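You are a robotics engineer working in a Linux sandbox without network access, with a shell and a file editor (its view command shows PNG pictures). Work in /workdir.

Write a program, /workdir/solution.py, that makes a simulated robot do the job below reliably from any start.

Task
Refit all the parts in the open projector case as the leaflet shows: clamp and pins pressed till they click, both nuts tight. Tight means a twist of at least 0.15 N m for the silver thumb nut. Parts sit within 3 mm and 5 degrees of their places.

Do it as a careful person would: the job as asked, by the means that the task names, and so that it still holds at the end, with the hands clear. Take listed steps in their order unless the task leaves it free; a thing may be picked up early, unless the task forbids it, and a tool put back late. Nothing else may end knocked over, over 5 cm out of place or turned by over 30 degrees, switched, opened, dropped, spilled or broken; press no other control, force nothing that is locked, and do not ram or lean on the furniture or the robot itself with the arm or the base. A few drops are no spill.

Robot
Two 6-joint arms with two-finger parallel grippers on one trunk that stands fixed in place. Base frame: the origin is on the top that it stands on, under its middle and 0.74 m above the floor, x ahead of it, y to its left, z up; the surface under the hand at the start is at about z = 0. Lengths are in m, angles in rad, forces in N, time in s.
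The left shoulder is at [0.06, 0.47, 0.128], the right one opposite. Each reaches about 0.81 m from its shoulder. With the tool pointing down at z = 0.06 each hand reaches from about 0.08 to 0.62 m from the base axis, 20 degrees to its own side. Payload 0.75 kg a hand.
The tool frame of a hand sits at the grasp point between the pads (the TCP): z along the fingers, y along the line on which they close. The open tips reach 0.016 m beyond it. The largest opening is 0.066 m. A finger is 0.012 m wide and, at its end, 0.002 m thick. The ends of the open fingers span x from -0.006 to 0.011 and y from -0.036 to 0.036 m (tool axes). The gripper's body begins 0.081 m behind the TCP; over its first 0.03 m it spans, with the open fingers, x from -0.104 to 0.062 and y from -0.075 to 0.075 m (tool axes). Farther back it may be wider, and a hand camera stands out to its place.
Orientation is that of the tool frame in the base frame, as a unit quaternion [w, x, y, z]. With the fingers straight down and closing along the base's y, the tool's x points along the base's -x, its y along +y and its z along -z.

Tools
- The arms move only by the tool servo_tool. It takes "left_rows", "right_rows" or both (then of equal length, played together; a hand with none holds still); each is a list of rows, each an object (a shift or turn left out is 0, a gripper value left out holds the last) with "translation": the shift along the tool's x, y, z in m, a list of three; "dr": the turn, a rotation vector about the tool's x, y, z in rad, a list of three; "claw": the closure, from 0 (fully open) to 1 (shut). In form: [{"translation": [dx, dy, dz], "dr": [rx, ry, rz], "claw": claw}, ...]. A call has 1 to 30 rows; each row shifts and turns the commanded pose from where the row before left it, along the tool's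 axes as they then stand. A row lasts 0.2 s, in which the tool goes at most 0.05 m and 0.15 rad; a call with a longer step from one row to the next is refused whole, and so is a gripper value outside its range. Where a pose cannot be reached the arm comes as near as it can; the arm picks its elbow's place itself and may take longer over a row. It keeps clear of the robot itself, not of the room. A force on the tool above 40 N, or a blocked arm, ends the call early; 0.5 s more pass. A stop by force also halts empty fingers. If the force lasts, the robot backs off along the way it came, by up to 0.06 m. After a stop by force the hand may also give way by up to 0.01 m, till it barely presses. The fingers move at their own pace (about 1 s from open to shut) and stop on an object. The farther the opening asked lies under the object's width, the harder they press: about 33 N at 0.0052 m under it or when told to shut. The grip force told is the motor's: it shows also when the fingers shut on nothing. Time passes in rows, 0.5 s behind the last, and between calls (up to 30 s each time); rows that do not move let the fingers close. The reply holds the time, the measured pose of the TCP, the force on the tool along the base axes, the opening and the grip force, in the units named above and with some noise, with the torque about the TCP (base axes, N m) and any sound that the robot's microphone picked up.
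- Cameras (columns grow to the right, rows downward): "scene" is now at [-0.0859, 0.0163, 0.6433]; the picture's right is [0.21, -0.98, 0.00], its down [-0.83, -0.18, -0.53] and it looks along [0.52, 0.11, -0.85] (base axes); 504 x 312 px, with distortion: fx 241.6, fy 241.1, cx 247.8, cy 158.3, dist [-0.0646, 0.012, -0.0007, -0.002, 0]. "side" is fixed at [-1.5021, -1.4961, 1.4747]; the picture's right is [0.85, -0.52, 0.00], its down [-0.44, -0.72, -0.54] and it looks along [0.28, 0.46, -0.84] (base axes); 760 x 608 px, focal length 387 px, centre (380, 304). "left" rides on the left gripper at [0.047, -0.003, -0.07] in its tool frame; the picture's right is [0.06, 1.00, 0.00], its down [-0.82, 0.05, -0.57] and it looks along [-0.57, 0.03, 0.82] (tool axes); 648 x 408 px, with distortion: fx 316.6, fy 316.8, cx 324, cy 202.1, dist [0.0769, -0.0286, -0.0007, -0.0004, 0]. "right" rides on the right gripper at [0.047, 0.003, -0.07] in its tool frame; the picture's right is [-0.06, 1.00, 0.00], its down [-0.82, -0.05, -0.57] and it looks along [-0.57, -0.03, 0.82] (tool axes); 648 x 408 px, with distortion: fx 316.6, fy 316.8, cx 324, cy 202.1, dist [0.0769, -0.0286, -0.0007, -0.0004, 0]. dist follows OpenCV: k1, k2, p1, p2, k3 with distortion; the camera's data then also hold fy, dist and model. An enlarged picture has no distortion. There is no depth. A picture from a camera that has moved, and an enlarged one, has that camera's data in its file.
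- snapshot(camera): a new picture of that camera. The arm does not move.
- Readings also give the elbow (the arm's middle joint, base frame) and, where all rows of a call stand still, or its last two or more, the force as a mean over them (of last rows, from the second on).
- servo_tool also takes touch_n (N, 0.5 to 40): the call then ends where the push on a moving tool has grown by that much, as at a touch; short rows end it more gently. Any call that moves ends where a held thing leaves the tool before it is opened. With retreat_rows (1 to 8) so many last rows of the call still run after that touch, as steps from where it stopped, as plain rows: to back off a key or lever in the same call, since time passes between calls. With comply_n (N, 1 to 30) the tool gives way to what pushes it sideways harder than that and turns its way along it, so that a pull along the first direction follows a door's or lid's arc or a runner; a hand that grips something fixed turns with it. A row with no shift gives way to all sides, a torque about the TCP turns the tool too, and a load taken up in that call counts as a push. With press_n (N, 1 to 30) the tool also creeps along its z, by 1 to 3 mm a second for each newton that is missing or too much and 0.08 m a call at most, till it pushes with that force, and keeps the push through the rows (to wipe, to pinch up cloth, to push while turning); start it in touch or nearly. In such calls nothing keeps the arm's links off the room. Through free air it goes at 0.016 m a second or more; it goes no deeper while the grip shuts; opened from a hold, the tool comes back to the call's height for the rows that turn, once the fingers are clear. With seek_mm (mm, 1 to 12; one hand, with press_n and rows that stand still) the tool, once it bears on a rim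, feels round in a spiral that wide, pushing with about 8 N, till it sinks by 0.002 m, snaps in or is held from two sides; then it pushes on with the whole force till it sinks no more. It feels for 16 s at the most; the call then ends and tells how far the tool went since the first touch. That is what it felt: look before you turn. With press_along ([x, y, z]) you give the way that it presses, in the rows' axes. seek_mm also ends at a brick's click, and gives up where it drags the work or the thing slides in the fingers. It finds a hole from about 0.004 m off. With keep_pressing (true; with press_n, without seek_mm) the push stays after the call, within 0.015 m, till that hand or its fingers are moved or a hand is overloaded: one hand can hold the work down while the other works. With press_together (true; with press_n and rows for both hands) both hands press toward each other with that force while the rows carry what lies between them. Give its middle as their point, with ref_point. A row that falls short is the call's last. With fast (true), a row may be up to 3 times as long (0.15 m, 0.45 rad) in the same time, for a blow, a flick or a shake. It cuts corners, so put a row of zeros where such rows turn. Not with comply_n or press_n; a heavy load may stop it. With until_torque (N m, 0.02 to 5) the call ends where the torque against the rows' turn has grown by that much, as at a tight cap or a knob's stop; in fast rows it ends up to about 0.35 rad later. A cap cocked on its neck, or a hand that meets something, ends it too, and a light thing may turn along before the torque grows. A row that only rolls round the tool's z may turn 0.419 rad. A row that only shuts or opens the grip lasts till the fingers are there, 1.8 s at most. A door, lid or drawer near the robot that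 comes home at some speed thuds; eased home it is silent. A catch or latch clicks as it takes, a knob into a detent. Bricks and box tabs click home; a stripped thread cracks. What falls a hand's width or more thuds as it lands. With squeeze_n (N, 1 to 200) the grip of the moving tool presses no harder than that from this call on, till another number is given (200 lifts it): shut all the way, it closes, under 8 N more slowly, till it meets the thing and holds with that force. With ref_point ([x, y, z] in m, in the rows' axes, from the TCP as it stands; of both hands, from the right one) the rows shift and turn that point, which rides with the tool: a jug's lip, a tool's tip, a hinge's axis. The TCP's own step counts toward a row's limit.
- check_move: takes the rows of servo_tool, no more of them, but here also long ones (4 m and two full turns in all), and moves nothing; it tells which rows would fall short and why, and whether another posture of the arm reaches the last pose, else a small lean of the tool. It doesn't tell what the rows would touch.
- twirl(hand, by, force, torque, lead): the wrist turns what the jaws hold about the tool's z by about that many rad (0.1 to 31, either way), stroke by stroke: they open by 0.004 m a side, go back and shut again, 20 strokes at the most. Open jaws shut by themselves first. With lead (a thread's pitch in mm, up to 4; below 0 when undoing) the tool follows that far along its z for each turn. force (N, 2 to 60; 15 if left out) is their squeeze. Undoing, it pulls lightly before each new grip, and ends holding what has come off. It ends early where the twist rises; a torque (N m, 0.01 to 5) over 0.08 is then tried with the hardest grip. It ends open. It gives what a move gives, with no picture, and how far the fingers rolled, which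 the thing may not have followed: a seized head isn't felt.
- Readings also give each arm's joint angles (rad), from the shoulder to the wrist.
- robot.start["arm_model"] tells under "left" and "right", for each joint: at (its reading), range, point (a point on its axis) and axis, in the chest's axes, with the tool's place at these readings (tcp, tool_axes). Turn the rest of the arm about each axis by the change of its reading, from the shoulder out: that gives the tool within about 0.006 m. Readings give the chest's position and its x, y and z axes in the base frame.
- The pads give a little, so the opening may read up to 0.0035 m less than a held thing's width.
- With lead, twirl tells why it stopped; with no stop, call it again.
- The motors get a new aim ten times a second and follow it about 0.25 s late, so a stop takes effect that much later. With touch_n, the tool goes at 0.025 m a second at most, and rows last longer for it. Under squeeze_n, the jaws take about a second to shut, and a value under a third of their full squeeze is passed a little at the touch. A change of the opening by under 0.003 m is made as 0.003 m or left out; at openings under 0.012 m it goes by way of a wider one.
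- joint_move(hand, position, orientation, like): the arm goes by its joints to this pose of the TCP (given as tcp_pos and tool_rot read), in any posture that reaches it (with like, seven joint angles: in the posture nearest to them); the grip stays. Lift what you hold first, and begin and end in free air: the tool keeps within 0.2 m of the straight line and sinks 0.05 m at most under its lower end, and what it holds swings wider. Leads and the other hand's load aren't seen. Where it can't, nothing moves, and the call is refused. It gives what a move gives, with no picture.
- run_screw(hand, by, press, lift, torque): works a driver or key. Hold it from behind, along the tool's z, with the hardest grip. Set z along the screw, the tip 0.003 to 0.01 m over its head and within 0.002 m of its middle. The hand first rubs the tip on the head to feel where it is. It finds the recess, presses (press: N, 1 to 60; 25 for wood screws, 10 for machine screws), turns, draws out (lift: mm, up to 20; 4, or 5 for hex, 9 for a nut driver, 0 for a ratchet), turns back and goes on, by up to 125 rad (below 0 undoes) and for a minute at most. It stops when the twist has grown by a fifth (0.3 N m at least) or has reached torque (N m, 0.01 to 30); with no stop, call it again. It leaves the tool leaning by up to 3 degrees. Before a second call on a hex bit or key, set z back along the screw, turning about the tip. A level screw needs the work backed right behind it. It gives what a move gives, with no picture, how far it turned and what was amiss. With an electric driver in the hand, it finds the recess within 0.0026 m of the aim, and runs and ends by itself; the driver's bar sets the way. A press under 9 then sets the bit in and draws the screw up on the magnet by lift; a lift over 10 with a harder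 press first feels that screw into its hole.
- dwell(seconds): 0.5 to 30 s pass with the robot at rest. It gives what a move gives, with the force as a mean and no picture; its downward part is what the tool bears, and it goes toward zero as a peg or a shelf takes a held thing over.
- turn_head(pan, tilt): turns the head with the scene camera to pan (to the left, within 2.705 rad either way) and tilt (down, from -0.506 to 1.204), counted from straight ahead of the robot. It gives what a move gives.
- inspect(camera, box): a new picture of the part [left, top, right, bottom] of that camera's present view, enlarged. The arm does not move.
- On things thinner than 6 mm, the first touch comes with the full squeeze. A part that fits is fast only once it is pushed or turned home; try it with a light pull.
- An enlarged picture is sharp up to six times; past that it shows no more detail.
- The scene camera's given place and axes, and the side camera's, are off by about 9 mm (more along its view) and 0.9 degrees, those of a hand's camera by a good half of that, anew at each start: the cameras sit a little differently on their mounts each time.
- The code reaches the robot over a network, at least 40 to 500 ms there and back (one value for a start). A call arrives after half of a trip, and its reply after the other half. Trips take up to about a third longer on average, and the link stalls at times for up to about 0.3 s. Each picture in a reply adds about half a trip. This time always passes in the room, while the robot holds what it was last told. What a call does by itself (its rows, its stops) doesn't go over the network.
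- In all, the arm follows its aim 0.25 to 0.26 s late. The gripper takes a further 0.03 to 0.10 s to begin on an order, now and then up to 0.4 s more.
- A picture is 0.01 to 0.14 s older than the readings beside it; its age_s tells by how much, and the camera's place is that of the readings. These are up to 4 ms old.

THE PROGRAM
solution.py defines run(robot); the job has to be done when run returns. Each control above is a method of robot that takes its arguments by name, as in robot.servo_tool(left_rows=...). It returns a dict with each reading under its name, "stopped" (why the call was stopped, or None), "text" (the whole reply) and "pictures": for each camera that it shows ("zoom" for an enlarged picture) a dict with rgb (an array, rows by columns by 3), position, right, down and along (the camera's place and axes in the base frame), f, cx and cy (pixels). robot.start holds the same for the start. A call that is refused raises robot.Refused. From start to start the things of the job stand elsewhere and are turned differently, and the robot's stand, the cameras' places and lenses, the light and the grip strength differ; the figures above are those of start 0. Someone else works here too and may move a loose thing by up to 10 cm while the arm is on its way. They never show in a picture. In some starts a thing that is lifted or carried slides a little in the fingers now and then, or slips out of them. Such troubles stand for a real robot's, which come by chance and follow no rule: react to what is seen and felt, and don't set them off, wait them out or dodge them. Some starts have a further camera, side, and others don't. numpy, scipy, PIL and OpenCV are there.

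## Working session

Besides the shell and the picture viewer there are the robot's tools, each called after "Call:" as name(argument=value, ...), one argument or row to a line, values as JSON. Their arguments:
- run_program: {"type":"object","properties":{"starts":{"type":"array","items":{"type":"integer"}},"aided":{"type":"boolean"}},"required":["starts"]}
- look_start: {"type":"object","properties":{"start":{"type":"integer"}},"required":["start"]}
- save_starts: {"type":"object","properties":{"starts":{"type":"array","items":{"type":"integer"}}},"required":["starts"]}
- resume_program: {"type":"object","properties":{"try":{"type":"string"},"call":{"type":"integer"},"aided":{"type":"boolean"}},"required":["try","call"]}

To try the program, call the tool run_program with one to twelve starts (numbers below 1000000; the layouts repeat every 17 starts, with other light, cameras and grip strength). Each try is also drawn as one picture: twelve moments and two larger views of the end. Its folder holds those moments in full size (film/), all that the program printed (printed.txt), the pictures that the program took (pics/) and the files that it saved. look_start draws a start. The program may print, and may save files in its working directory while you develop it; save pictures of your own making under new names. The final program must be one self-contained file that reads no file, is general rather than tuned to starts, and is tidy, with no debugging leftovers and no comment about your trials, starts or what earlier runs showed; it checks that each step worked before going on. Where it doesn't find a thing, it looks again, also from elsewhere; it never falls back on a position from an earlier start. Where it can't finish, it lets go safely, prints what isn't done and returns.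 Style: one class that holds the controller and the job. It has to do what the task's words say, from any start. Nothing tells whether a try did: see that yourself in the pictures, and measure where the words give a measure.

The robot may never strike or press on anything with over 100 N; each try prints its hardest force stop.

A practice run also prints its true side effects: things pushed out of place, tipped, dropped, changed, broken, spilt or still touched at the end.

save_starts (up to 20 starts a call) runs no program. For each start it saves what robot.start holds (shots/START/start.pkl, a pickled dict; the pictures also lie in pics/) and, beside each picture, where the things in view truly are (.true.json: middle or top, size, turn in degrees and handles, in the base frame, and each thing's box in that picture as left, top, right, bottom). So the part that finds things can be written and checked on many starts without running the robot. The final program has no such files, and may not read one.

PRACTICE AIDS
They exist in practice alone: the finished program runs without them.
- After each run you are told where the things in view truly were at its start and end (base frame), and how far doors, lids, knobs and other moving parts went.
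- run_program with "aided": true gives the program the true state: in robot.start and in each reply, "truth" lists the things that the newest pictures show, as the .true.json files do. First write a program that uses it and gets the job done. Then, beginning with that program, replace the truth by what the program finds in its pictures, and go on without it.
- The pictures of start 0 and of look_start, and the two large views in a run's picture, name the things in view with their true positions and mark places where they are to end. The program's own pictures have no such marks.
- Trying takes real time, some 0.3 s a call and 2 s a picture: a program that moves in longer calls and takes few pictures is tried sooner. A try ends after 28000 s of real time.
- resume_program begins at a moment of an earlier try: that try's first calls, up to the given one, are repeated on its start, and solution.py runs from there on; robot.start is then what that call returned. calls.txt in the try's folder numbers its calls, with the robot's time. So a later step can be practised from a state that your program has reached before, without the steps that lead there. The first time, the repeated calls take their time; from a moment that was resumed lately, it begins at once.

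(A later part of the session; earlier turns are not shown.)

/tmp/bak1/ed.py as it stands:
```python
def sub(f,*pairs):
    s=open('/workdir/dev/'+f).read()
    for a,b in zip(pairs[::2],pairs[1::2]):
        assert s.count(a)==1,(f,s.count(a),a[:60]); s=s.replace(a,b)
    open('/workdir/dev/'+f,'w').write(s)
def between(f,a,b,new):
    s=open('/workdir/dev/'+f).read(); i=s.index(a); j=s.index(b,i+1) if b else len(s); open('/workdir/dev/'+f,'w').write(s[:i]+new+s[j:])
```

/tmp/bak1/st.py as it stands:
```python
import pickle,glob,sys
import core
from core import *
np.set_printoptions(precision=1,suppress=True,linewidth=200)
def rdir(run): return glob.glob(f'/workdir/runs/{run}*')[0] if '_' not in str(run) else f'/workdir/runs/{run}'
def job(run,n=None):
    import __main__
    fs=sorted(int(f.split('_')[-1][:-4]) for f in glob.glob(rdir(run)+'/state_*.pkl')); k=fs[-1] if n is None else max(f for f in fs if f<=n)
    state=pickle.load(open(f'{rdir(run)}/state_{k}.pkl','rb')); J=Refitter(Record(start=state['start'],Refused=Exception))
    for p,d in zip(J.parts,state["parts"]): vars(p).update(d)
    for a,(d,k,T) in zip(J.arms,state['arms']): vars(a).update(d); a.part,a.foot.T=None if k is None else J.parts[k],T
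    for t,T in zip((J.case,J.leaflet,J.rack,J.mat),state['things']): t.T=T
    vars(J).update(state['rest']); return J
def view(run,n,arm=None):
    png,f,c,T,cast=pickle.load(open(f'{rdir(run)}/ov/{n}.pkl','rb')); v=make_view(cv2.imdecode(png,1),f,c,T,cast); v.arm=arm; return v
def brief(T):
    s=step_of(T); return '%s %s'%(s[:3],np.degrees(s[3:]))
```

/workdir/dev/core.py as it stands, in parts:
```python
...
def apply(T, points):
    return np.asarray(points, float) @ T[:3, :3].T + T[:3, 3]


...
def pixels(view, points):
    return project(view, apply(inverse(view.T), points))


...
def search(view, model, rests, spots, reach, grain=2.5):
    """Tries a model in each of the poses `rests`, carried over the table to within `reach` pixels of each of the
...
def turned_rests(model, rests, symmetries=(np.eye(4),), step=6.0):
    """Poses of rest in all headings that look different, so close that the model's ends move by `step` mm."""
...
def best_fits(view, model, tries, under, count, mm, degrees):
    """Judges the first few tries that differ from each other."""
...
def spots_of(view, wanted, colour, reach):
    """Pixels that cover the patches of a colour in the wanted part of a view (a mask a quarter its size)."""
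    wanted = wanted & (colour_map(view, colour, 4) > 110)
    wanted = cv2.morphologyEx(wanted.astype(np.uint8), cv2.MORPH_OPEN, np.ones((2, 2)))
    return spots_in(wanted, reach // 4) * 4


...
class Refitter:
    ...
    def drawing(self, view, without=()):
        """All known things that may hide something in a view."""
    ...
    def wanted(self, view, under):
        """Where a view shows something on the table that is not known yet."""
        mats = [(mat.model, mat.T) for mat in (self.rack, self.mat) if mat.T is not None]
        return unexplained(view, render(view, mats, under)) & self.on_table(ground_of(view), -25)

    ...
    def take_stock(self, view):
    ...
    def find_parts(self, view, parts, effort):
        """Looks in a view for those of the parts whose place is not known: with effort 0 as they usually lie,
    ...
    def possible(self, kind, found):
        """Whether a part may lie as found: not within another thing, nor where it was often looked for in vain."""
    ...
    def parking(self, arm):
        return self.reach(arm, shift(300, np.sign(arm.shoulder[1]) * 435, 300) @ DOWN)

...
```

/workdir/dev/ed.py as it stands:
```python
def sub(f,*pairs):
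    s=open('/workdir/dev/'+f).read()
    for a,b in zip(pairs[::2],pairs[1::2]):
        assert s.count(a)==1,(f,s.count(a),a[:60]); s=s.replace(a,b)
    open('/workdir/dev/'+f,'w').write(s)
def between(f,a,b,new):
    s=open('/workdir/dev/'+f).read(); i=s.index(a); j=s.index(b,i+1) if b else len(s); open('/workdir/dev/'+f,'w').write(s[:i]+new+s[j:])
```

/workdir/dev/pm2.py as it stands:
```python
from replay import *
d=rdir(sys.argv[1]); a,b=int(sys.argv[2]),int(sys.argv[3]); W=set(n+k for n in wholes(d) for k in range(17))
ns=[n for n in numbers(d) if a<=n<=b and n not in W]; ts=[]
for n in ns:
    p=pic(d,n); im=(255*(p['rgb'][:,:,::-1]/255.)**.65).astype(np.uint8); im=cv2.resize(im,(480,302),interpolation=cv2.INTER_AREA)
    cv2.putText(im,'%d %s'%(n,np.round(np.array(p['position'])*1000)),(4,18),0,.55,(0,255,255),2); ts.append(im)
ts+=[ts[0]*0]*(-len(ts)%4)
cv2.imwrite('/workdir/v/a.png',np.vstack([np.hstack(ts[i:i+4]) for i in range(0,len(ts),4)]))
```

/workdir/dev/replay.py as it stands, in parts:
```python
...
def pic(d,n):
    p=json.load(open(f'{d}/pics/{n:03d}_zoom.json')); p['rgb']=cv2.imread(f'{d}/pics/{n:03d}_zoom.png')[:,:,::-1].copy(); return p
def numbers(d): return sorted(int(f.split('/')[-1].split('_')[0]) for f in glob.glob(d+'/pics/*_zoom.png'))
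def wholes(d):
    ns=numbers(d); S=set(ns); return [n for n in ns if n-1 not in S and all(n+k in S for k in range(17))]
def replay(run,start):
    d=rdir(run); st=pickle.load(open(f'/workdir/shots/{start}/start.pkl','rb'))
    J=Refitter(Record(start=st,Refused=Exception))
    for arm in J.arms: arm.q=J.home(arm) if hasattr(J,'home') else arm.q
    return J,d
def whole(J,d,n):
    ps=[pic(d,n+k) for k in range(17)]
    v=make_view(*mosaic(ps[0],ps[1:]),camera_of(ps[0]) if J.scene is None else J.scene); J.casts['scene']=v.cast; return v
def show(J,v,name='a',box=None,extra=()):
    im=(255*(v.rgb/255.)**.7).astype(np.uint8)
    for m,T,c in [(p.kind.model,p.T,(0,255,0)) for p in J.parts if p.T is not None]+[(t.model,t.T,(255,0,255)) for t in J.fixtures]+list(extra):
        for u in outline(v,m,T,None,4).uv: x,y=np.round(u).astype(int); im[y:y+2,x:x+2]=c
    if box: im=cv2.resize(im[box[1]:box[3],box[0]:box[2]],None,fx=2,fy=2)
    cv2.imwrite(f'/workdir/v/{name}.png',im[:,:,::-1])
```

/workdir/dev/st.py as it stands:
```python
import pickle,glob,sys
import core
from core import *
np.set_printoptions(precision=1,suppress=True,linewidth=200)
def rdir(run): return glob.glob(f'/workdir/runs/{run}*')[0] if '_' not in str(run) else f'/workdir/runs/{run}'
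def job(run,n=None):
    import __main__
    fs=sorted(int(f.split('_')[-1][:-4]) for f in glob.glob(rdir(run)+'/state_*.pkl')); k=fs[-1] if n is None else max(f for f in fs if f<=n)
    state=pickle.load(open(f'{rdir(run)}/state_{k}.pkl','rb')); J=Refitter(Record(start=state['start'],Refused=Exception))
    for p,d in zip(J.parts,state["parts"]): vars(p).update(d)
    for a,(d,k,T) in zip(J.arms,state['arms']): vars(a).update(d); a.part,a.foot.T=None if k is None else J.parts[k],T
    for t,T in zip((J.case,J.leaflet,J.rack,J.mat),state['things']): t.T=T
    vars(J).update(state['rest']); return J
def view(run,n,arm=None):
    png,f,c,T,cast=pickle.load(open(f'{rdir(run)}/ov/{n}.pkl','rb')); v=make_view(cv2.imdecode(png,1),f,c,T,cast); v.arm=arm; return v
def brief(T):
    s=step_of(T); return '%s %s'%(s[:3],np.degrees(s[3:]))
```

View /workdir/runs/042_start3002/film.png

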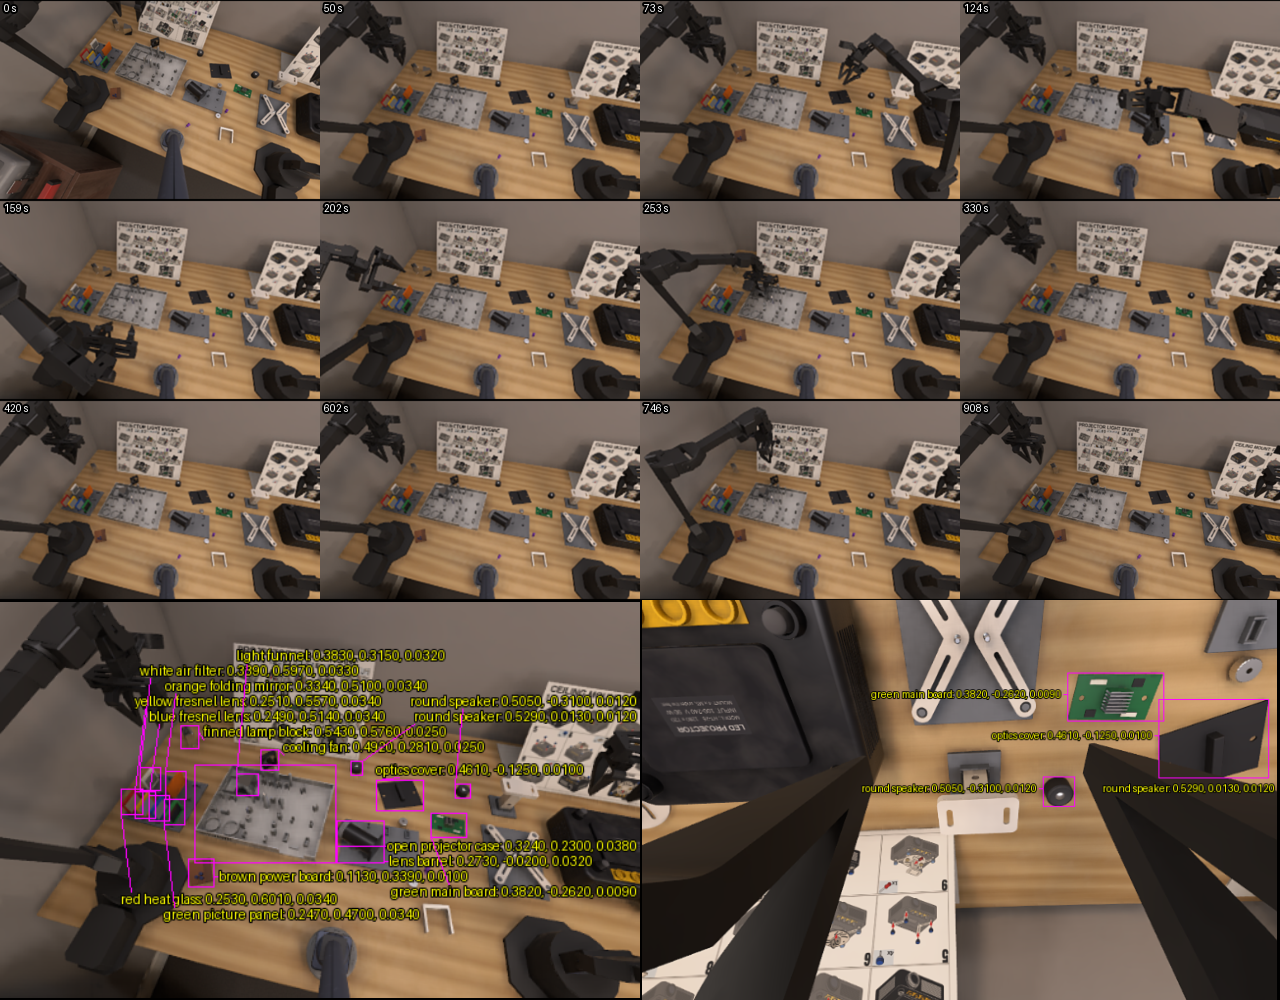

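```bash
cd /workdir/dev; export OMP_NUM_THREADS=1 OPENBLAS_NUM_THREADS=1; python - <<'E'
from replay import *
d=rdir('042_start3002'); print(wholes(d))
E
python pm2.py 042_start3002 135 576; sed -n 120,175p ../runs/042_start3002/calls.txt | grep -v inspect | tr '\n' ';'; grep -n -A14 "^def lamp_shape" scenery.py; sed -n 92,95p parts.py; cat t71.py
```

```text
[189, 228, 274, 340, 405, 485, 522, 553, 595]
120 246.5 s servo_tool;121 247.6 s servo_tool;122 248.8 s servo_tool;126 252.5 s servo_tool;127 253.6 s servo_tool;128 254.7 s servo_tool;129 255.7 s servo_tool;130 256.8 s servo_tool;131 258.1 s servo_tool;132 259.3 s servo_tool;133 260.6 s servo_tool;134 261.9 s servo_tool;135 263.1 s servo_tool;136 264.4 s servo_tool;137 265.7 s servo_tool;138 266.9 s servo_tool;139 269.0 s servo_tool;140 271.8 s servo_tool;145 277.3 s servo_tool;146 278.4 s joint_move;147 284.3 s servo_tool;149 287.2 s servo_tool;151 289.6 s servo_tool;152 291.1 s servo_tool;153 292.8 s servo_tool;154 294.1 s servo_tool;155 296.8 s servo_tool;156 297.8 s servo_tool;157 298.9 s servo_tool;158 300.0 s joint_move;159 303.9 s servo_tool;91:def lamp_shape():
92-    shape = box(7.2, 13.5, -26, 26, 0, 50, MIRROR)
93-    for y in np.linspace(-26, 24.3, 11):
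94-        shape += box(-15, 7.2, y, y + 1.7, 0, 50, MIRROR)
95-    return shape + box(13.5, 14.3, -16, 16, 12, 44, (150, 73, 22)) + box(14.3, 15, -9, 9, 19, 37, (245, 185, 8))
96-
97-
98-def funnel_shape():
99-    ends = [[(x, -w, low), (x, w, low), (x, w, high), (x, -w, high)] for x, w, low, high in
100-            ((-22, 11, 16.6, 38.6), (22, 26, 7.4, 48), (22, 25.4, 8, 47.4), (-22, 10.4, 17.2, 38))]
101-    return box(-22, 22, -26, 26, 0, 7, (36, 31, 27)) + loft(ends, MIRROR, closed=True)
102-
103-
104-def barrel_shape():
105-    shape = box(-27, 27, -3, 3, 0, 54, BLACK) + rod(23, -84, -3, BLACK, (0, 29), 'y', 48)
                     [((0, 0, 32), X, 44, 5, 0), ((18, 0, 34), Y, 51, 5, 2), ((0, 0, 4), Y, 52, 2, 3)], 10)
    lamp = kind_of(lamp_shape(), 0, SIDES, [((0, 0, 34), Y, 52, 5, 0), ((0, 0, 16), Y, 52, 5, 1),
                                            ((0, 0, 44), X, 29, 2, 1), ((0, 0, 25), Z, 50, 5, 2)], 12)
    barrel = kind_of(barrel_shape(), 0, (-Z, X, -X, Z, Y, -Y), [((0, y, 29), axis, 46, 7, abs(y + 42) / 20 + cost)
from replay import *
J,d=replay('036_start2016',2016)
for arm in J.arms: arm.q=J.parking(arm)
v=whole(J,d,7); print(v.size); t=time.time(); print(J.take_stock(v),time.time()-t)
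for p in J.parts: print(p.name, None if p.T is None else (apply(p.T,p.kind.model.middle),'%.2f'%p.quality))
show(J,v)
part=J.parts[11]; kind=part.kind; keep=part.T; part.T=None
under=J.drawing(v); wanted=J.wanted(v,under)
uv=pixels(v,np.array([[113.,339,10]])); print(uv)
sp=spots_of(v,wanted,kind.cue,24); print(len(sp),np.linalg.norm(sp-uv,axis=1).min())
tries=search(v,kind.model,turned_rests(kind.model,kind.rests,kind.symmetries),uv,24,kind.grain)
for f in best_fits(v,kind.model,tries,under,12,5,7): print('%.2f score %.2f share %.2f n %d'%(f.quality,f.score,f.share,f.count),apply(f.T,kind.model.middle),f.T[2,:3], J.possible(kind,f.T))
print('ranks'); tries=search(v,kind.model,turned_rests(kind.model,kind.rests[:1],kind.symmetries),sp,24,kind.grain)
for f in best_fits(v,kind.model,tries,under,12,5,7): print('%.2f score %.2f share %.2f n %d'%(f.quality,f.score,f.share,f.count),apply(f.T,kind.model.middle),f.T[2,:3])
m=cv2.resize(np.dstack([wanted*255,colour_map(v,kind.cue,4),colour_map(v,WOOD,4)]).astype(np.uint8),None,fx=2,fy=2,interpolation=0); cv2.imwrite('/workdir/v/b.png',m[:,:,::-1])
```

View /workdir/v/a.png

```text
read_image /workdir/v/a.png failed: ret.returncode=1, ret.stderr=b'convert: the picture is 1920x5134 pixels; each side may be at most 4096\n'
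```

Call:
save_starts(
  starts=[3002],
)

```text
shots/3002: start.pkl, pics/000_scene.true.json, pics/000_right.true.json, pics/000_left.true.json, pics/000_side.true.json
```

```bash
cd /workdir/dev; export OMP_NUM_THREADS=1 OPENBLAS_NUM_THREADS=1; cat > t81.py <<'E'
from replay import *
J,d=replay('042_start3002',3002)
for arm in J.arms: arm.q=J.parking(arm)
ns=numbers(d); print(ns[:3])
v=whole(J,d,ns[0]); t=time.time(); print(J.take_stock(v),time.time()-t)
part=J.parts[1]; kind=part.kind; print(apply(part.T,kind.model.middle),part.quality,part.T[:3,0])
first=part.T
J.parts[0].T=J.case.T@J.parts[0].place; J.parts[0].done=True
for n in (189,228):
    part.T=None
    v=whole(J,d,n); under=J.drawing(v); wanted=J.wanted(v,under)
    uv=pixels(v,np.array([[543.,576,25]])); sp=spots_of(v,wanted,kind.cue,24); print(uv,len(sp),np.linalg.norm(sp-uv,axis=1).min())
    for name,rests,spots in (('at truth',kind.rests[:1],uv),('effort0',kind.rests[:1],sp),('all',kind.rests,sp)):
        print(name); tries=search(v,kind.model,turned_rests(kind.model,rests,kind.symmetries),spots,24,kind.grain)
        for f in best_fits(v,kind.model,tries,under,12,5,7)[:6]: print('  %.2f score %.2f share %.2f n %d'%(f.quality,f.score,f.share,f.count),apply(f.T,kind.model.middle),f.T[2,:3],f.T[:3,0], J.possible(kind,f))
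    for e in (0,1,2):
        part.T=None; J.find_parts(v,[part],e); print('effort',e,None if part.T is None else (apply(part.T,kind.model.middle),part.T[2,:3],part.quality))
    if n==189:
        u=uv[0].astype(int); show(J,v,'b',(u[0]-150,u[1]-110,u[0]+350,u[1]+250))
E
python t81.py; python pm2.py 042_start3002 165 345
```

```text
[7, 8, 10]Traceback (most recent call last):
  File "/workdir/dev/t81.py", line 5, in <module>
    v=whole(J,d,ns[0]); t=time.time(); print(J.take_stock(v),time.time()-t)
  File "/workdir/dev/replay.py", line 15, in whole
    ps=[pic(d,n+k) for k in range(17)]
        ~~~^^^^^^^
  File "/workdir/dev/replay.py", line 5, in pic
    p=json.load(open(f'{d}/pics/{n:03d}_zoom.json')); p['rgb']=cv2.imread(f'{d}/pics/{n:03d}_zoom.png')[:,:,::-1].copy(); return p
                ~~~~^^^^^^^^^^^^^^^^^^^^^^^^^^^^^^^
FileNotFoundError: [Errno 2] No such file or directory: '/workdir/runs/042_start3002/pics/009_zoom.json'
```

View /workdir/v/a.png

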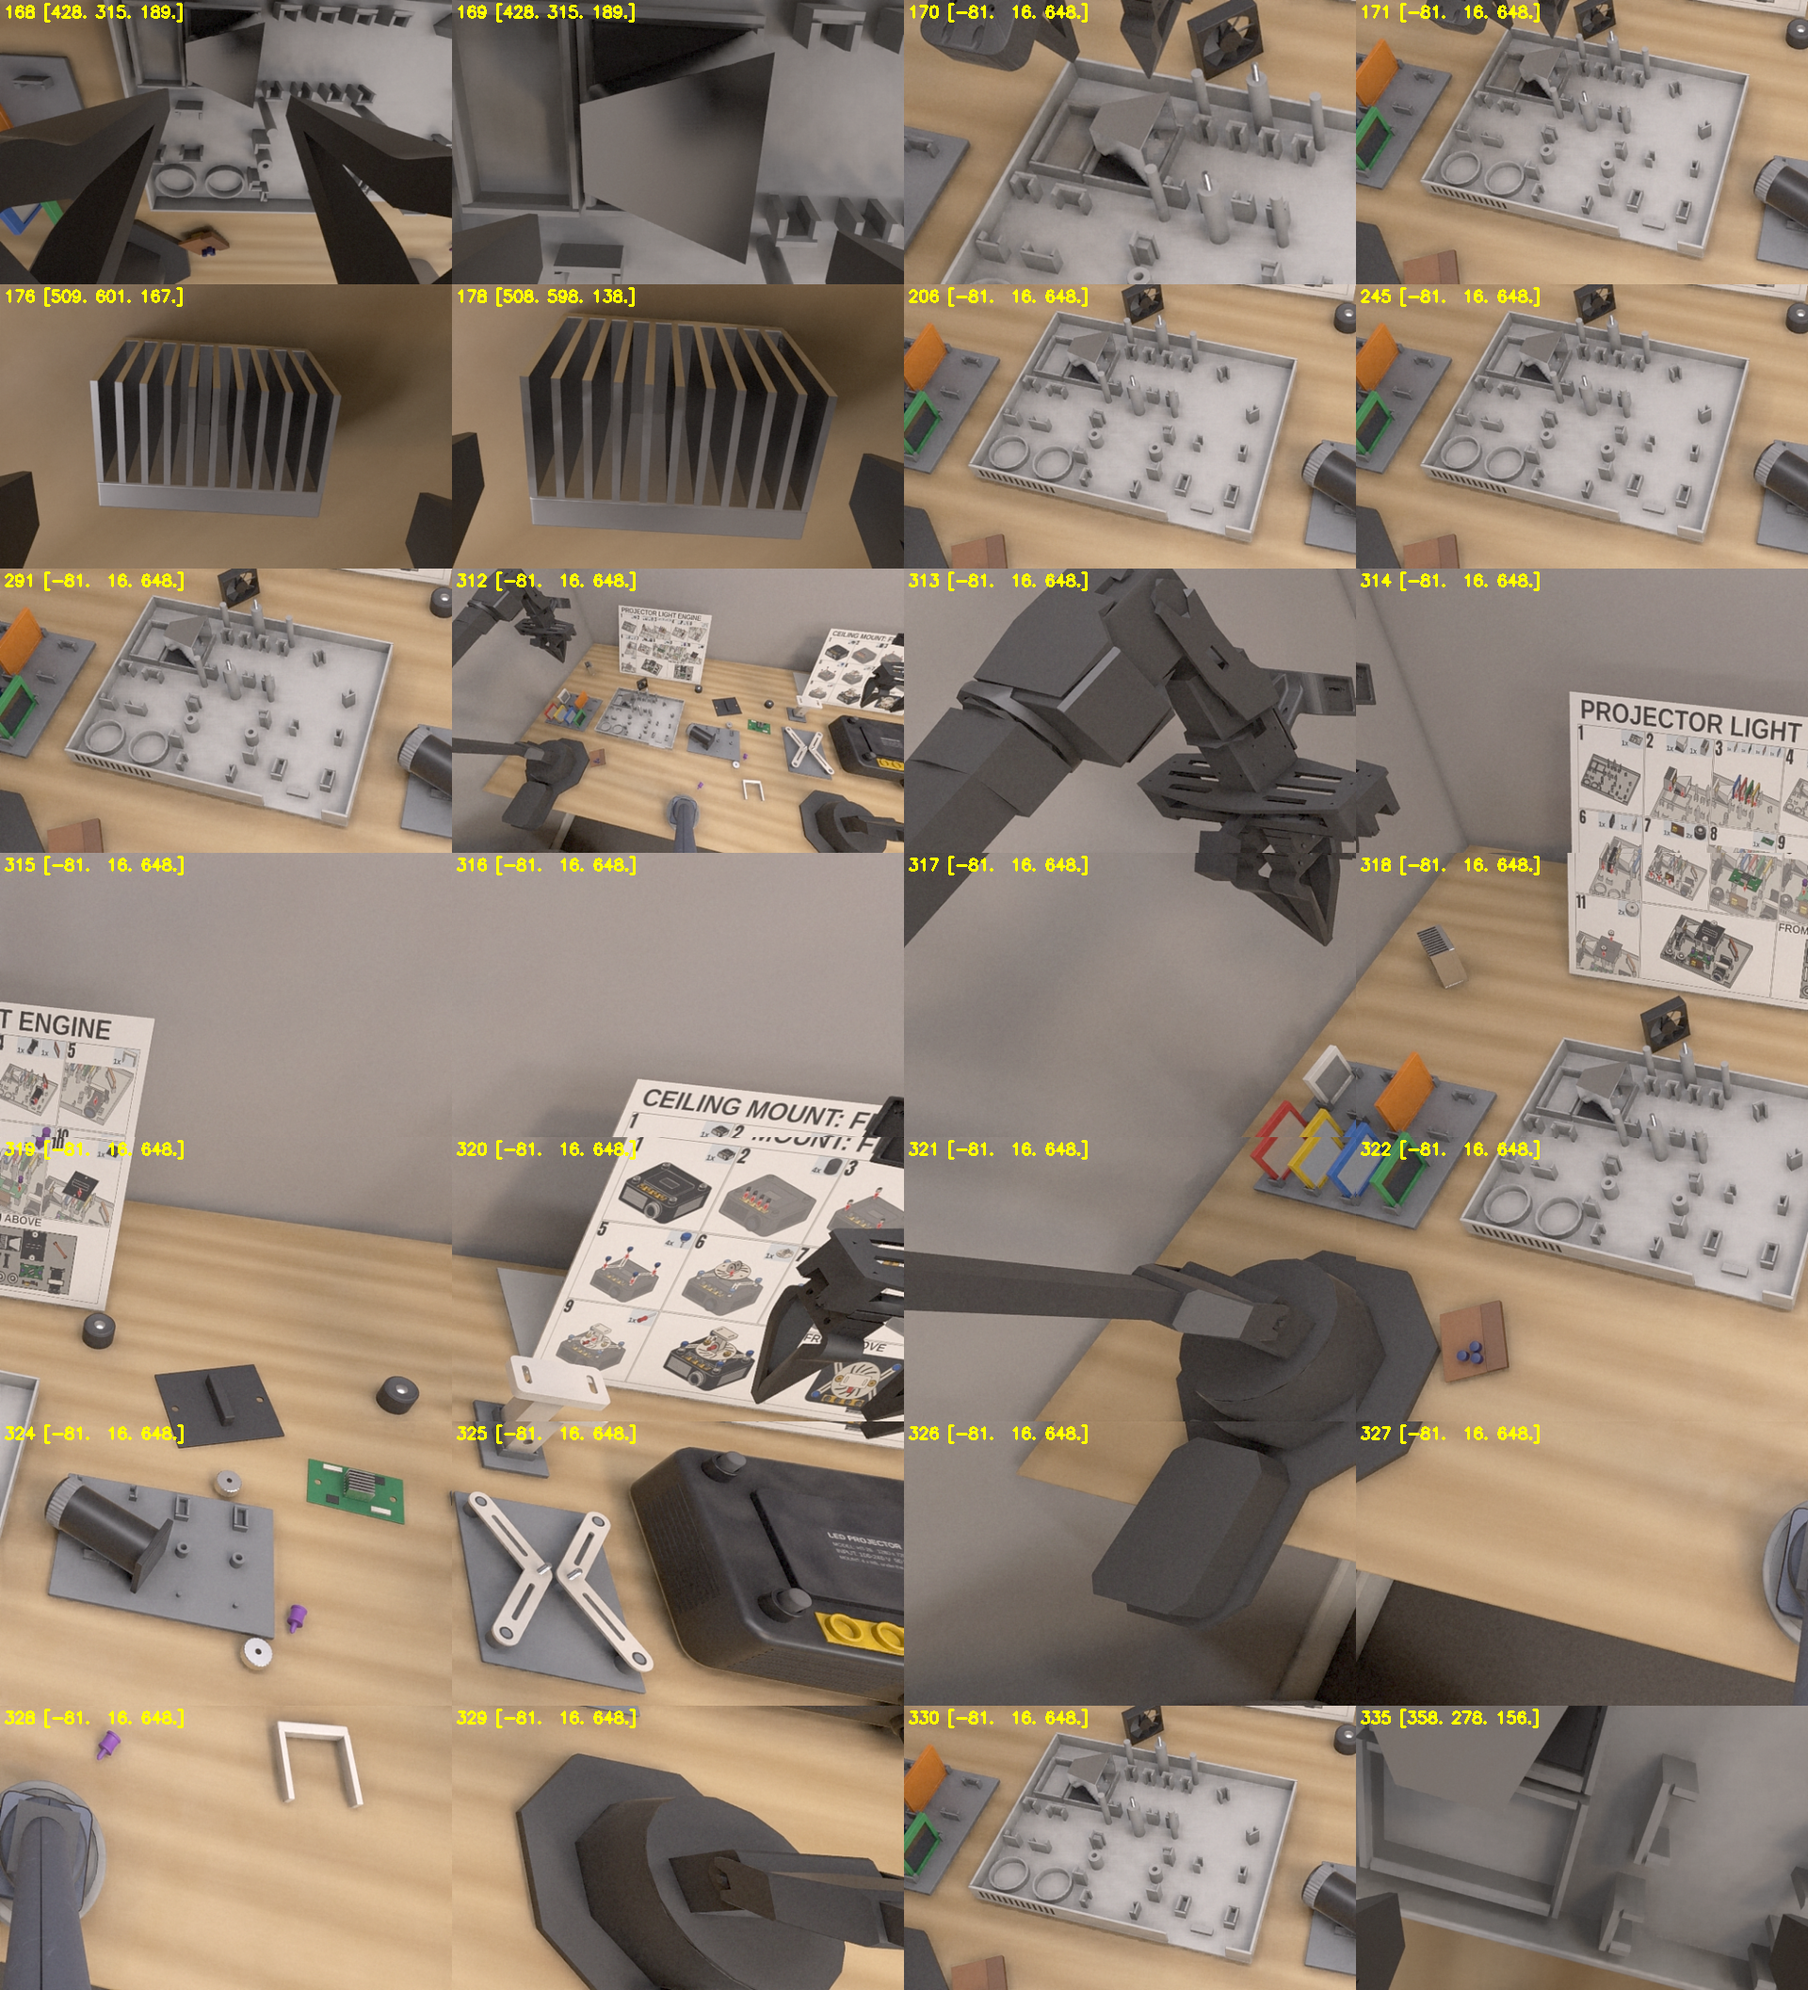

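View /workdir/v/b.png

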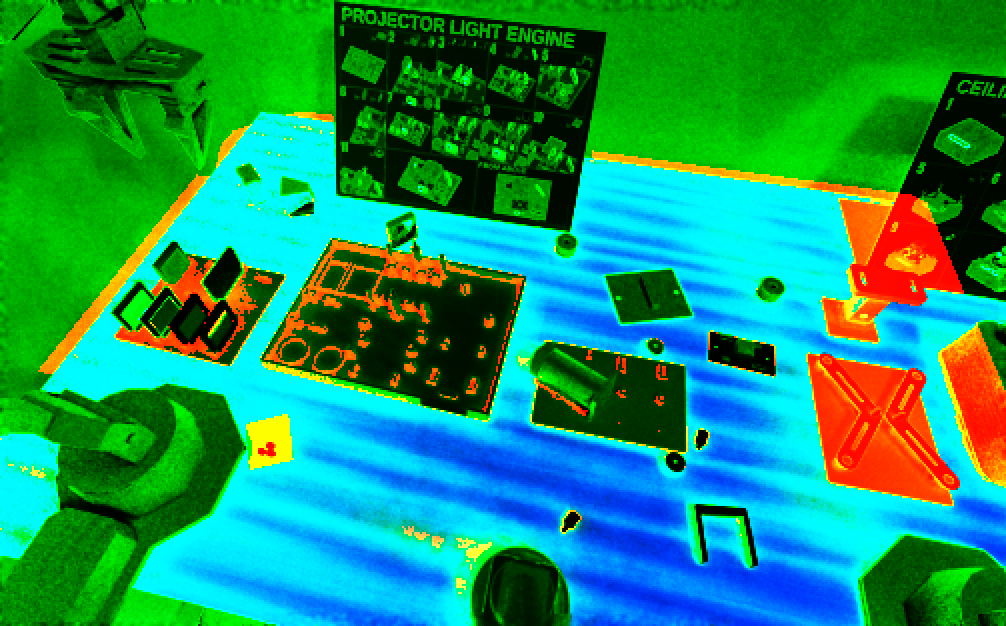

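```bash
cd /workdir/dev; export OMP_NUM_THREADS=1 OPENBLAS_NUM_THREADS=1; python - <<'E'
from ed import *
sub('replay.py',"    ps=[pic(d,n+k) for k in range(17)]","    ps=[pic(d,k) for k in [k for k in numbers(d) if k>=n][:17]]")
E
python t81.py; sed -n 1,21p detect.py; sed -n 36,75p detect.py
```

```text
[7, 8, 10]
True 33.42902994155884
[542.6 566.4  25.1] 0.5201262604459967 [ 0.7 -0.7  0. ]
[[605.4 431.9]] 162 24.505831542568657
at truth
  0.50 score 0.63 share 1.00 n 119 [542.4 571.1  26. ] [ 0. -0.  1.] [ 0.7 -0.7  0. ] True
  0.39 score 0.49 share 1.00 n 131 [542.2 575.2  24. ] [-0.1  0.1  1. ] [-0.6  0.8 -0.1] True
  0.36 score 0.47 share 1.00 n 151 [547.1 570.1  24.3] [0. 0. 1.] [ 0.6 -0.8  0. ] True
  0.28 score 0.37 share 1.00 n 161 [551.7 579.1  21.9] [ 0.  -0.1  1. ] [-0.4  0.9  0. ] True
  0.24 score 0.31 share 1.00 n 147 [562.1 599.8  22.1] [-0.  -0.1  1. ] [ 0.9 -0.4 -0. ] True
  0.20 score 0.31 share 1.00 n 176 [529.4 567.9  27.2] [ 0.2 -0.1  1. ] [-0.6 -0.7  0.2] True
effort0
  0.52 score 0.65 share 1.00 n 122 [543.8 572.3  24.2] [ 0. -0.  1.] [ 0.7 -0.7  0. ] True
  0.47 score 0.48 share 1.00 n 159 [ 605.2 -652.7   22.7] [-0.   0.1  1. ] [ 0.8  0.6 -0. ] False
  0.43 score 0.45 share 0.77 n 118 [431.2 264.3  25. ] [ 0.  -0.1  1. ] [-0.4  0.9  0. ] True
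  0.43 score 0.47 share 1.00 n 192 [ 585.6 -637.9   26.5] [0.1 0.  1. ] [-0.7 -0.6  0.1] False
  0.42 score 0.53 share 1.00 n 132 [543.2 576.5  23. ] [-0.1  0.1  1. ] [-0.6  0.8 -0.1] True
  0.41 score 0.42 share 0.63 n 116 [235.7 -48.3  24.4] [ 0.1 -0.1  1. ] [-0.2 -1.   0.1] False
all
  0.49 score 0.51 share 0.94 n 199 [220.3 348.7  26. ] [ 0.  1. -0.] [ 1. -0.  0.] True
  0.47 score 0.48 share 1.00 n 196 [ 608.1 -663.2   14.7] [-1.   0.1 -0. ] [-0.1  0.1 -1. ] False
  0.47 score 0.56 share 0.44 n 51 [276.9 493.7  27.4] [-0.1 -1.   0. ] [ 0.8 -0.5 -0.1] True
  0.46 score 0.46 share 0.74 n 104 [359.8 346.7  25.9] [0.1 1.  0. ] [-0.   1.   0.1] True
  0.46 score 0.47 share 1.00 n 206 [ 607.  -663.5   16.1] [-1.  -0.1 -0. ] [-0.   0.1 -1. ] False
  0.43 score 0.47 share 1.00 n 211 [ 622.7 -662.4   26.5] [0. 1. 0.] [0.6 0.8 0. ] False
effort 0 (array([544. , 572.5,  24. ]), array([ 0., -0.,  1.]), np.float64(0.529086529315849))
effort 1 (array([537.9, 567. ,  31.1]), array([ 0. , -0.2,  1. ]), np.float64(0.5266116295940225))
effort 2 (array([274.5, 487.6,  34. ]), array([-0., -1.,  0.]), np.float64(0.5189237113414968))
[[605.4 431.9]] 163 24.505831542568657
at truth
  0.51 score 0.64 share 1.00 n 124 [541.5 570.5  25.6] [ 0. -0.  1.] [ 0.7 -0.7  0. ] True
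  0.41 score 0.53 share 1.00 n 128 [541.6 576.2  24. ] [-0.   0.1  1. ] [-0.6  0.8 -0. ] True
  0.36 score 0.46 share 1.00 n 149 [547.1 570.3  23.8] [0. 0. 1.] [ 0.6 -0.8  0. ] True
  0.28 score 0.37 share 1.00 n 144 [551.3 579.8  22.6] [-0.1 -0.   1. ] [-0.4  0.9 -0.1] True
  0.21 score 0.28 share 1.00 n 158 [551.9 598.   24.9] [ 0.1 -0.   1. ] [-0.9  0.5  0.1] True
  0.20 score 0.27 share 1.00 n 196 [557.4 604.1  25. ] [-0.1  0.   1. ] [ 1.  -0.2 -0.1] True
effort0
  0.48 score 0.60 share 1.00 n 123 [543.6 572.5  23.7] [ 0. -0.  1.] [ 0.7 -0.7  0. ] True
  0.45 score 0.47 share 1.00 n 160 [ 606.4 -653.4   23.1] [0.  0.1 1. ] [0.8 0.6 0. ] False
  0.42 score 0.45 share 0.77 n 113 [444.9 262.6  25.4] [ 0. -0.  1.] [-0.1  1.   0. ] True
  0.42 score 0.44 share 0.75 n 117 [430.3 262.7  23.9] [-0. -0.  1.] [-0.4  0.9 -0. ] True
  0.41 score 0.52 share 1.00 n 128 [543.  577.4  23.5] [-0.   0.1  1. ] [-0.6  0.8 -0. ] True
  0.40 score 0.42 share 0.79 n 121 [428.4 258.7  24.5] [0.1 0.  1. ] [-0.1  1.   0.1] True
all
  0.49 score 0.49 share 1.00 n 184 [ 605.3 -666.9   15.2] [-1.  -0.1  0.1] [-0.1 -0.  -1. ] False
  0.47 score 0.47 share 0.77 n 130 [359.1 347.1  26.6] [0.1 1.  0. ] [-0.1  1.   0.1] True
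  0.45 score 0.46 share 1.00 n 182 [ 606.4 -664.2   15.7] [-1.   0.1 -0. ] [-0.1  0.  -1. ] False
  0.44 score 0.48 share 1.00 n 214 [ 622.8 -662.4   26.4] [0.1 1.  0. ] [0.6 0.8 0.1] False
  0.43 score 0.46 share 1.00 n 212 [ 620.1 -661.1   28.3] [ 0. -1. -0.] [0.7 0.8 0. ] False
  0.38 score 0.39 share 0.64 n 198 [246.1 466.5  13.5] [-1.   0.1 -0.1] [ 0.1 -0.1 -1. ] True
effort 0 None
effort 1 (array([538.3, 567.6,  28.5]), array([ 0. , -0.2,  1. ]), np.float64(0.502926861016947))
effort 2 (array([274.9, 487.9,  34. ]), array([-0., -1.,  0.]), np.float64(0.5153506547190648))
from vision import *
from parts import *


# ---------------------------------------------------------------- telling what a picture shows

def turned_rests(model, rests, symmetries=(np.eye(4),), step=6.0):
    """Poses of rest in all headings that look different, so close that the model's ends move by `step` mm."""
    poses = []
    for rest in rests:
        span = 360 / sum(abs(rest[2, :3] @ S[:3, :3] @ rest[2, :3] - 1) < 1e-3 for S in symmetries)
        count = int(np.ceil(np.radians(span) * max(model.radius, 25) / step)) if span > 20 else 1
        poses += [turn('z', span * k / count) @ rest for k in range(count)]
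    return poses


def leaning(model, rest, axis, degrees):
    T = turn(axis, degrees) @ rest
    return shift(0, 0, -apply(T, model.corners)[:, 2].min()) @ T


def best_fits(view, model, tries, under, count, mm, degrees):
    """Judges the first few tries that differ from each other."""
    chosen = []
    for _, T in tries:
        apart = [np.linalg.norm(apply(T, model.middle) - apply(other, model.middle)) for other in chosen]
        near = [other for other, d in zip(chosen, apart) if d < 0.6 * model.radius]
        if len(near) < 4 and all(angle(T, other) > 20 or np.abs(T - other)[:3, 3].max() > 12 for other in near):
            chosen.append(T)
            if len(chosen) == count:
                break
    found = [judge(view, model, T, upright_spread(T, mm, degrees, model.middle), under, (12, 8, 5, 3)) for T in chosen]
    return sorted(found, key=lambda f: -f.quality)


def spots_of(view, wanted, colour, reach):
    """Pixels that cover the patches of a colour in the wanted part of a view (a mask a quarter its size)."""
    wanted = wanted & (colour_map(view, colour, 4) > 110)
    wanted = cv2.morphologyEx(wanted.astype(np.uint8), cv2.MORPH_OPEN, np.ones((2, 2)))
    return spots_in(wanted, reach // 4) * 4


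def ground_of(view):
    """The points of the table behind every fourth pixel."""
    return on_level(view, np.indices((view.size[::-1] + 3) // 4).transpose(1, 2, 0)[..., ::-1] * 4.0, 0)


def unexplained(view, drawn):
    """Which of every fourth pixel shows neither the table nor what is drawn there."""
    colours = drawn.colours[drawn.face[::4, ::4]]
    known = colour_map(view, WOOD, 4) > 100
    known |= np.isnan(colours[..., 0]) & (drawn.face[::4, ::4] > 0)
    for colour in map(tuple, np.unique(drawn.colours[~np.isnan(drawn.colours[:, 0])], axis=0)):
        rough = colour in (DARK, PAPER)
        here = cv2.dilate((colours == colour).all(2).astype(np.uint8), np.ones((3 + 4 * rough,) * 2)) > 0
        here &= (colour_map(view, colour, 4) > 90) | rough
        if colour in (SLATE, GREY) and here.any():
            level = view.light[::4, ::4, 1]
            here &= level > np.median(level[here]) - 0.25
        known |= here
    return ~known
```

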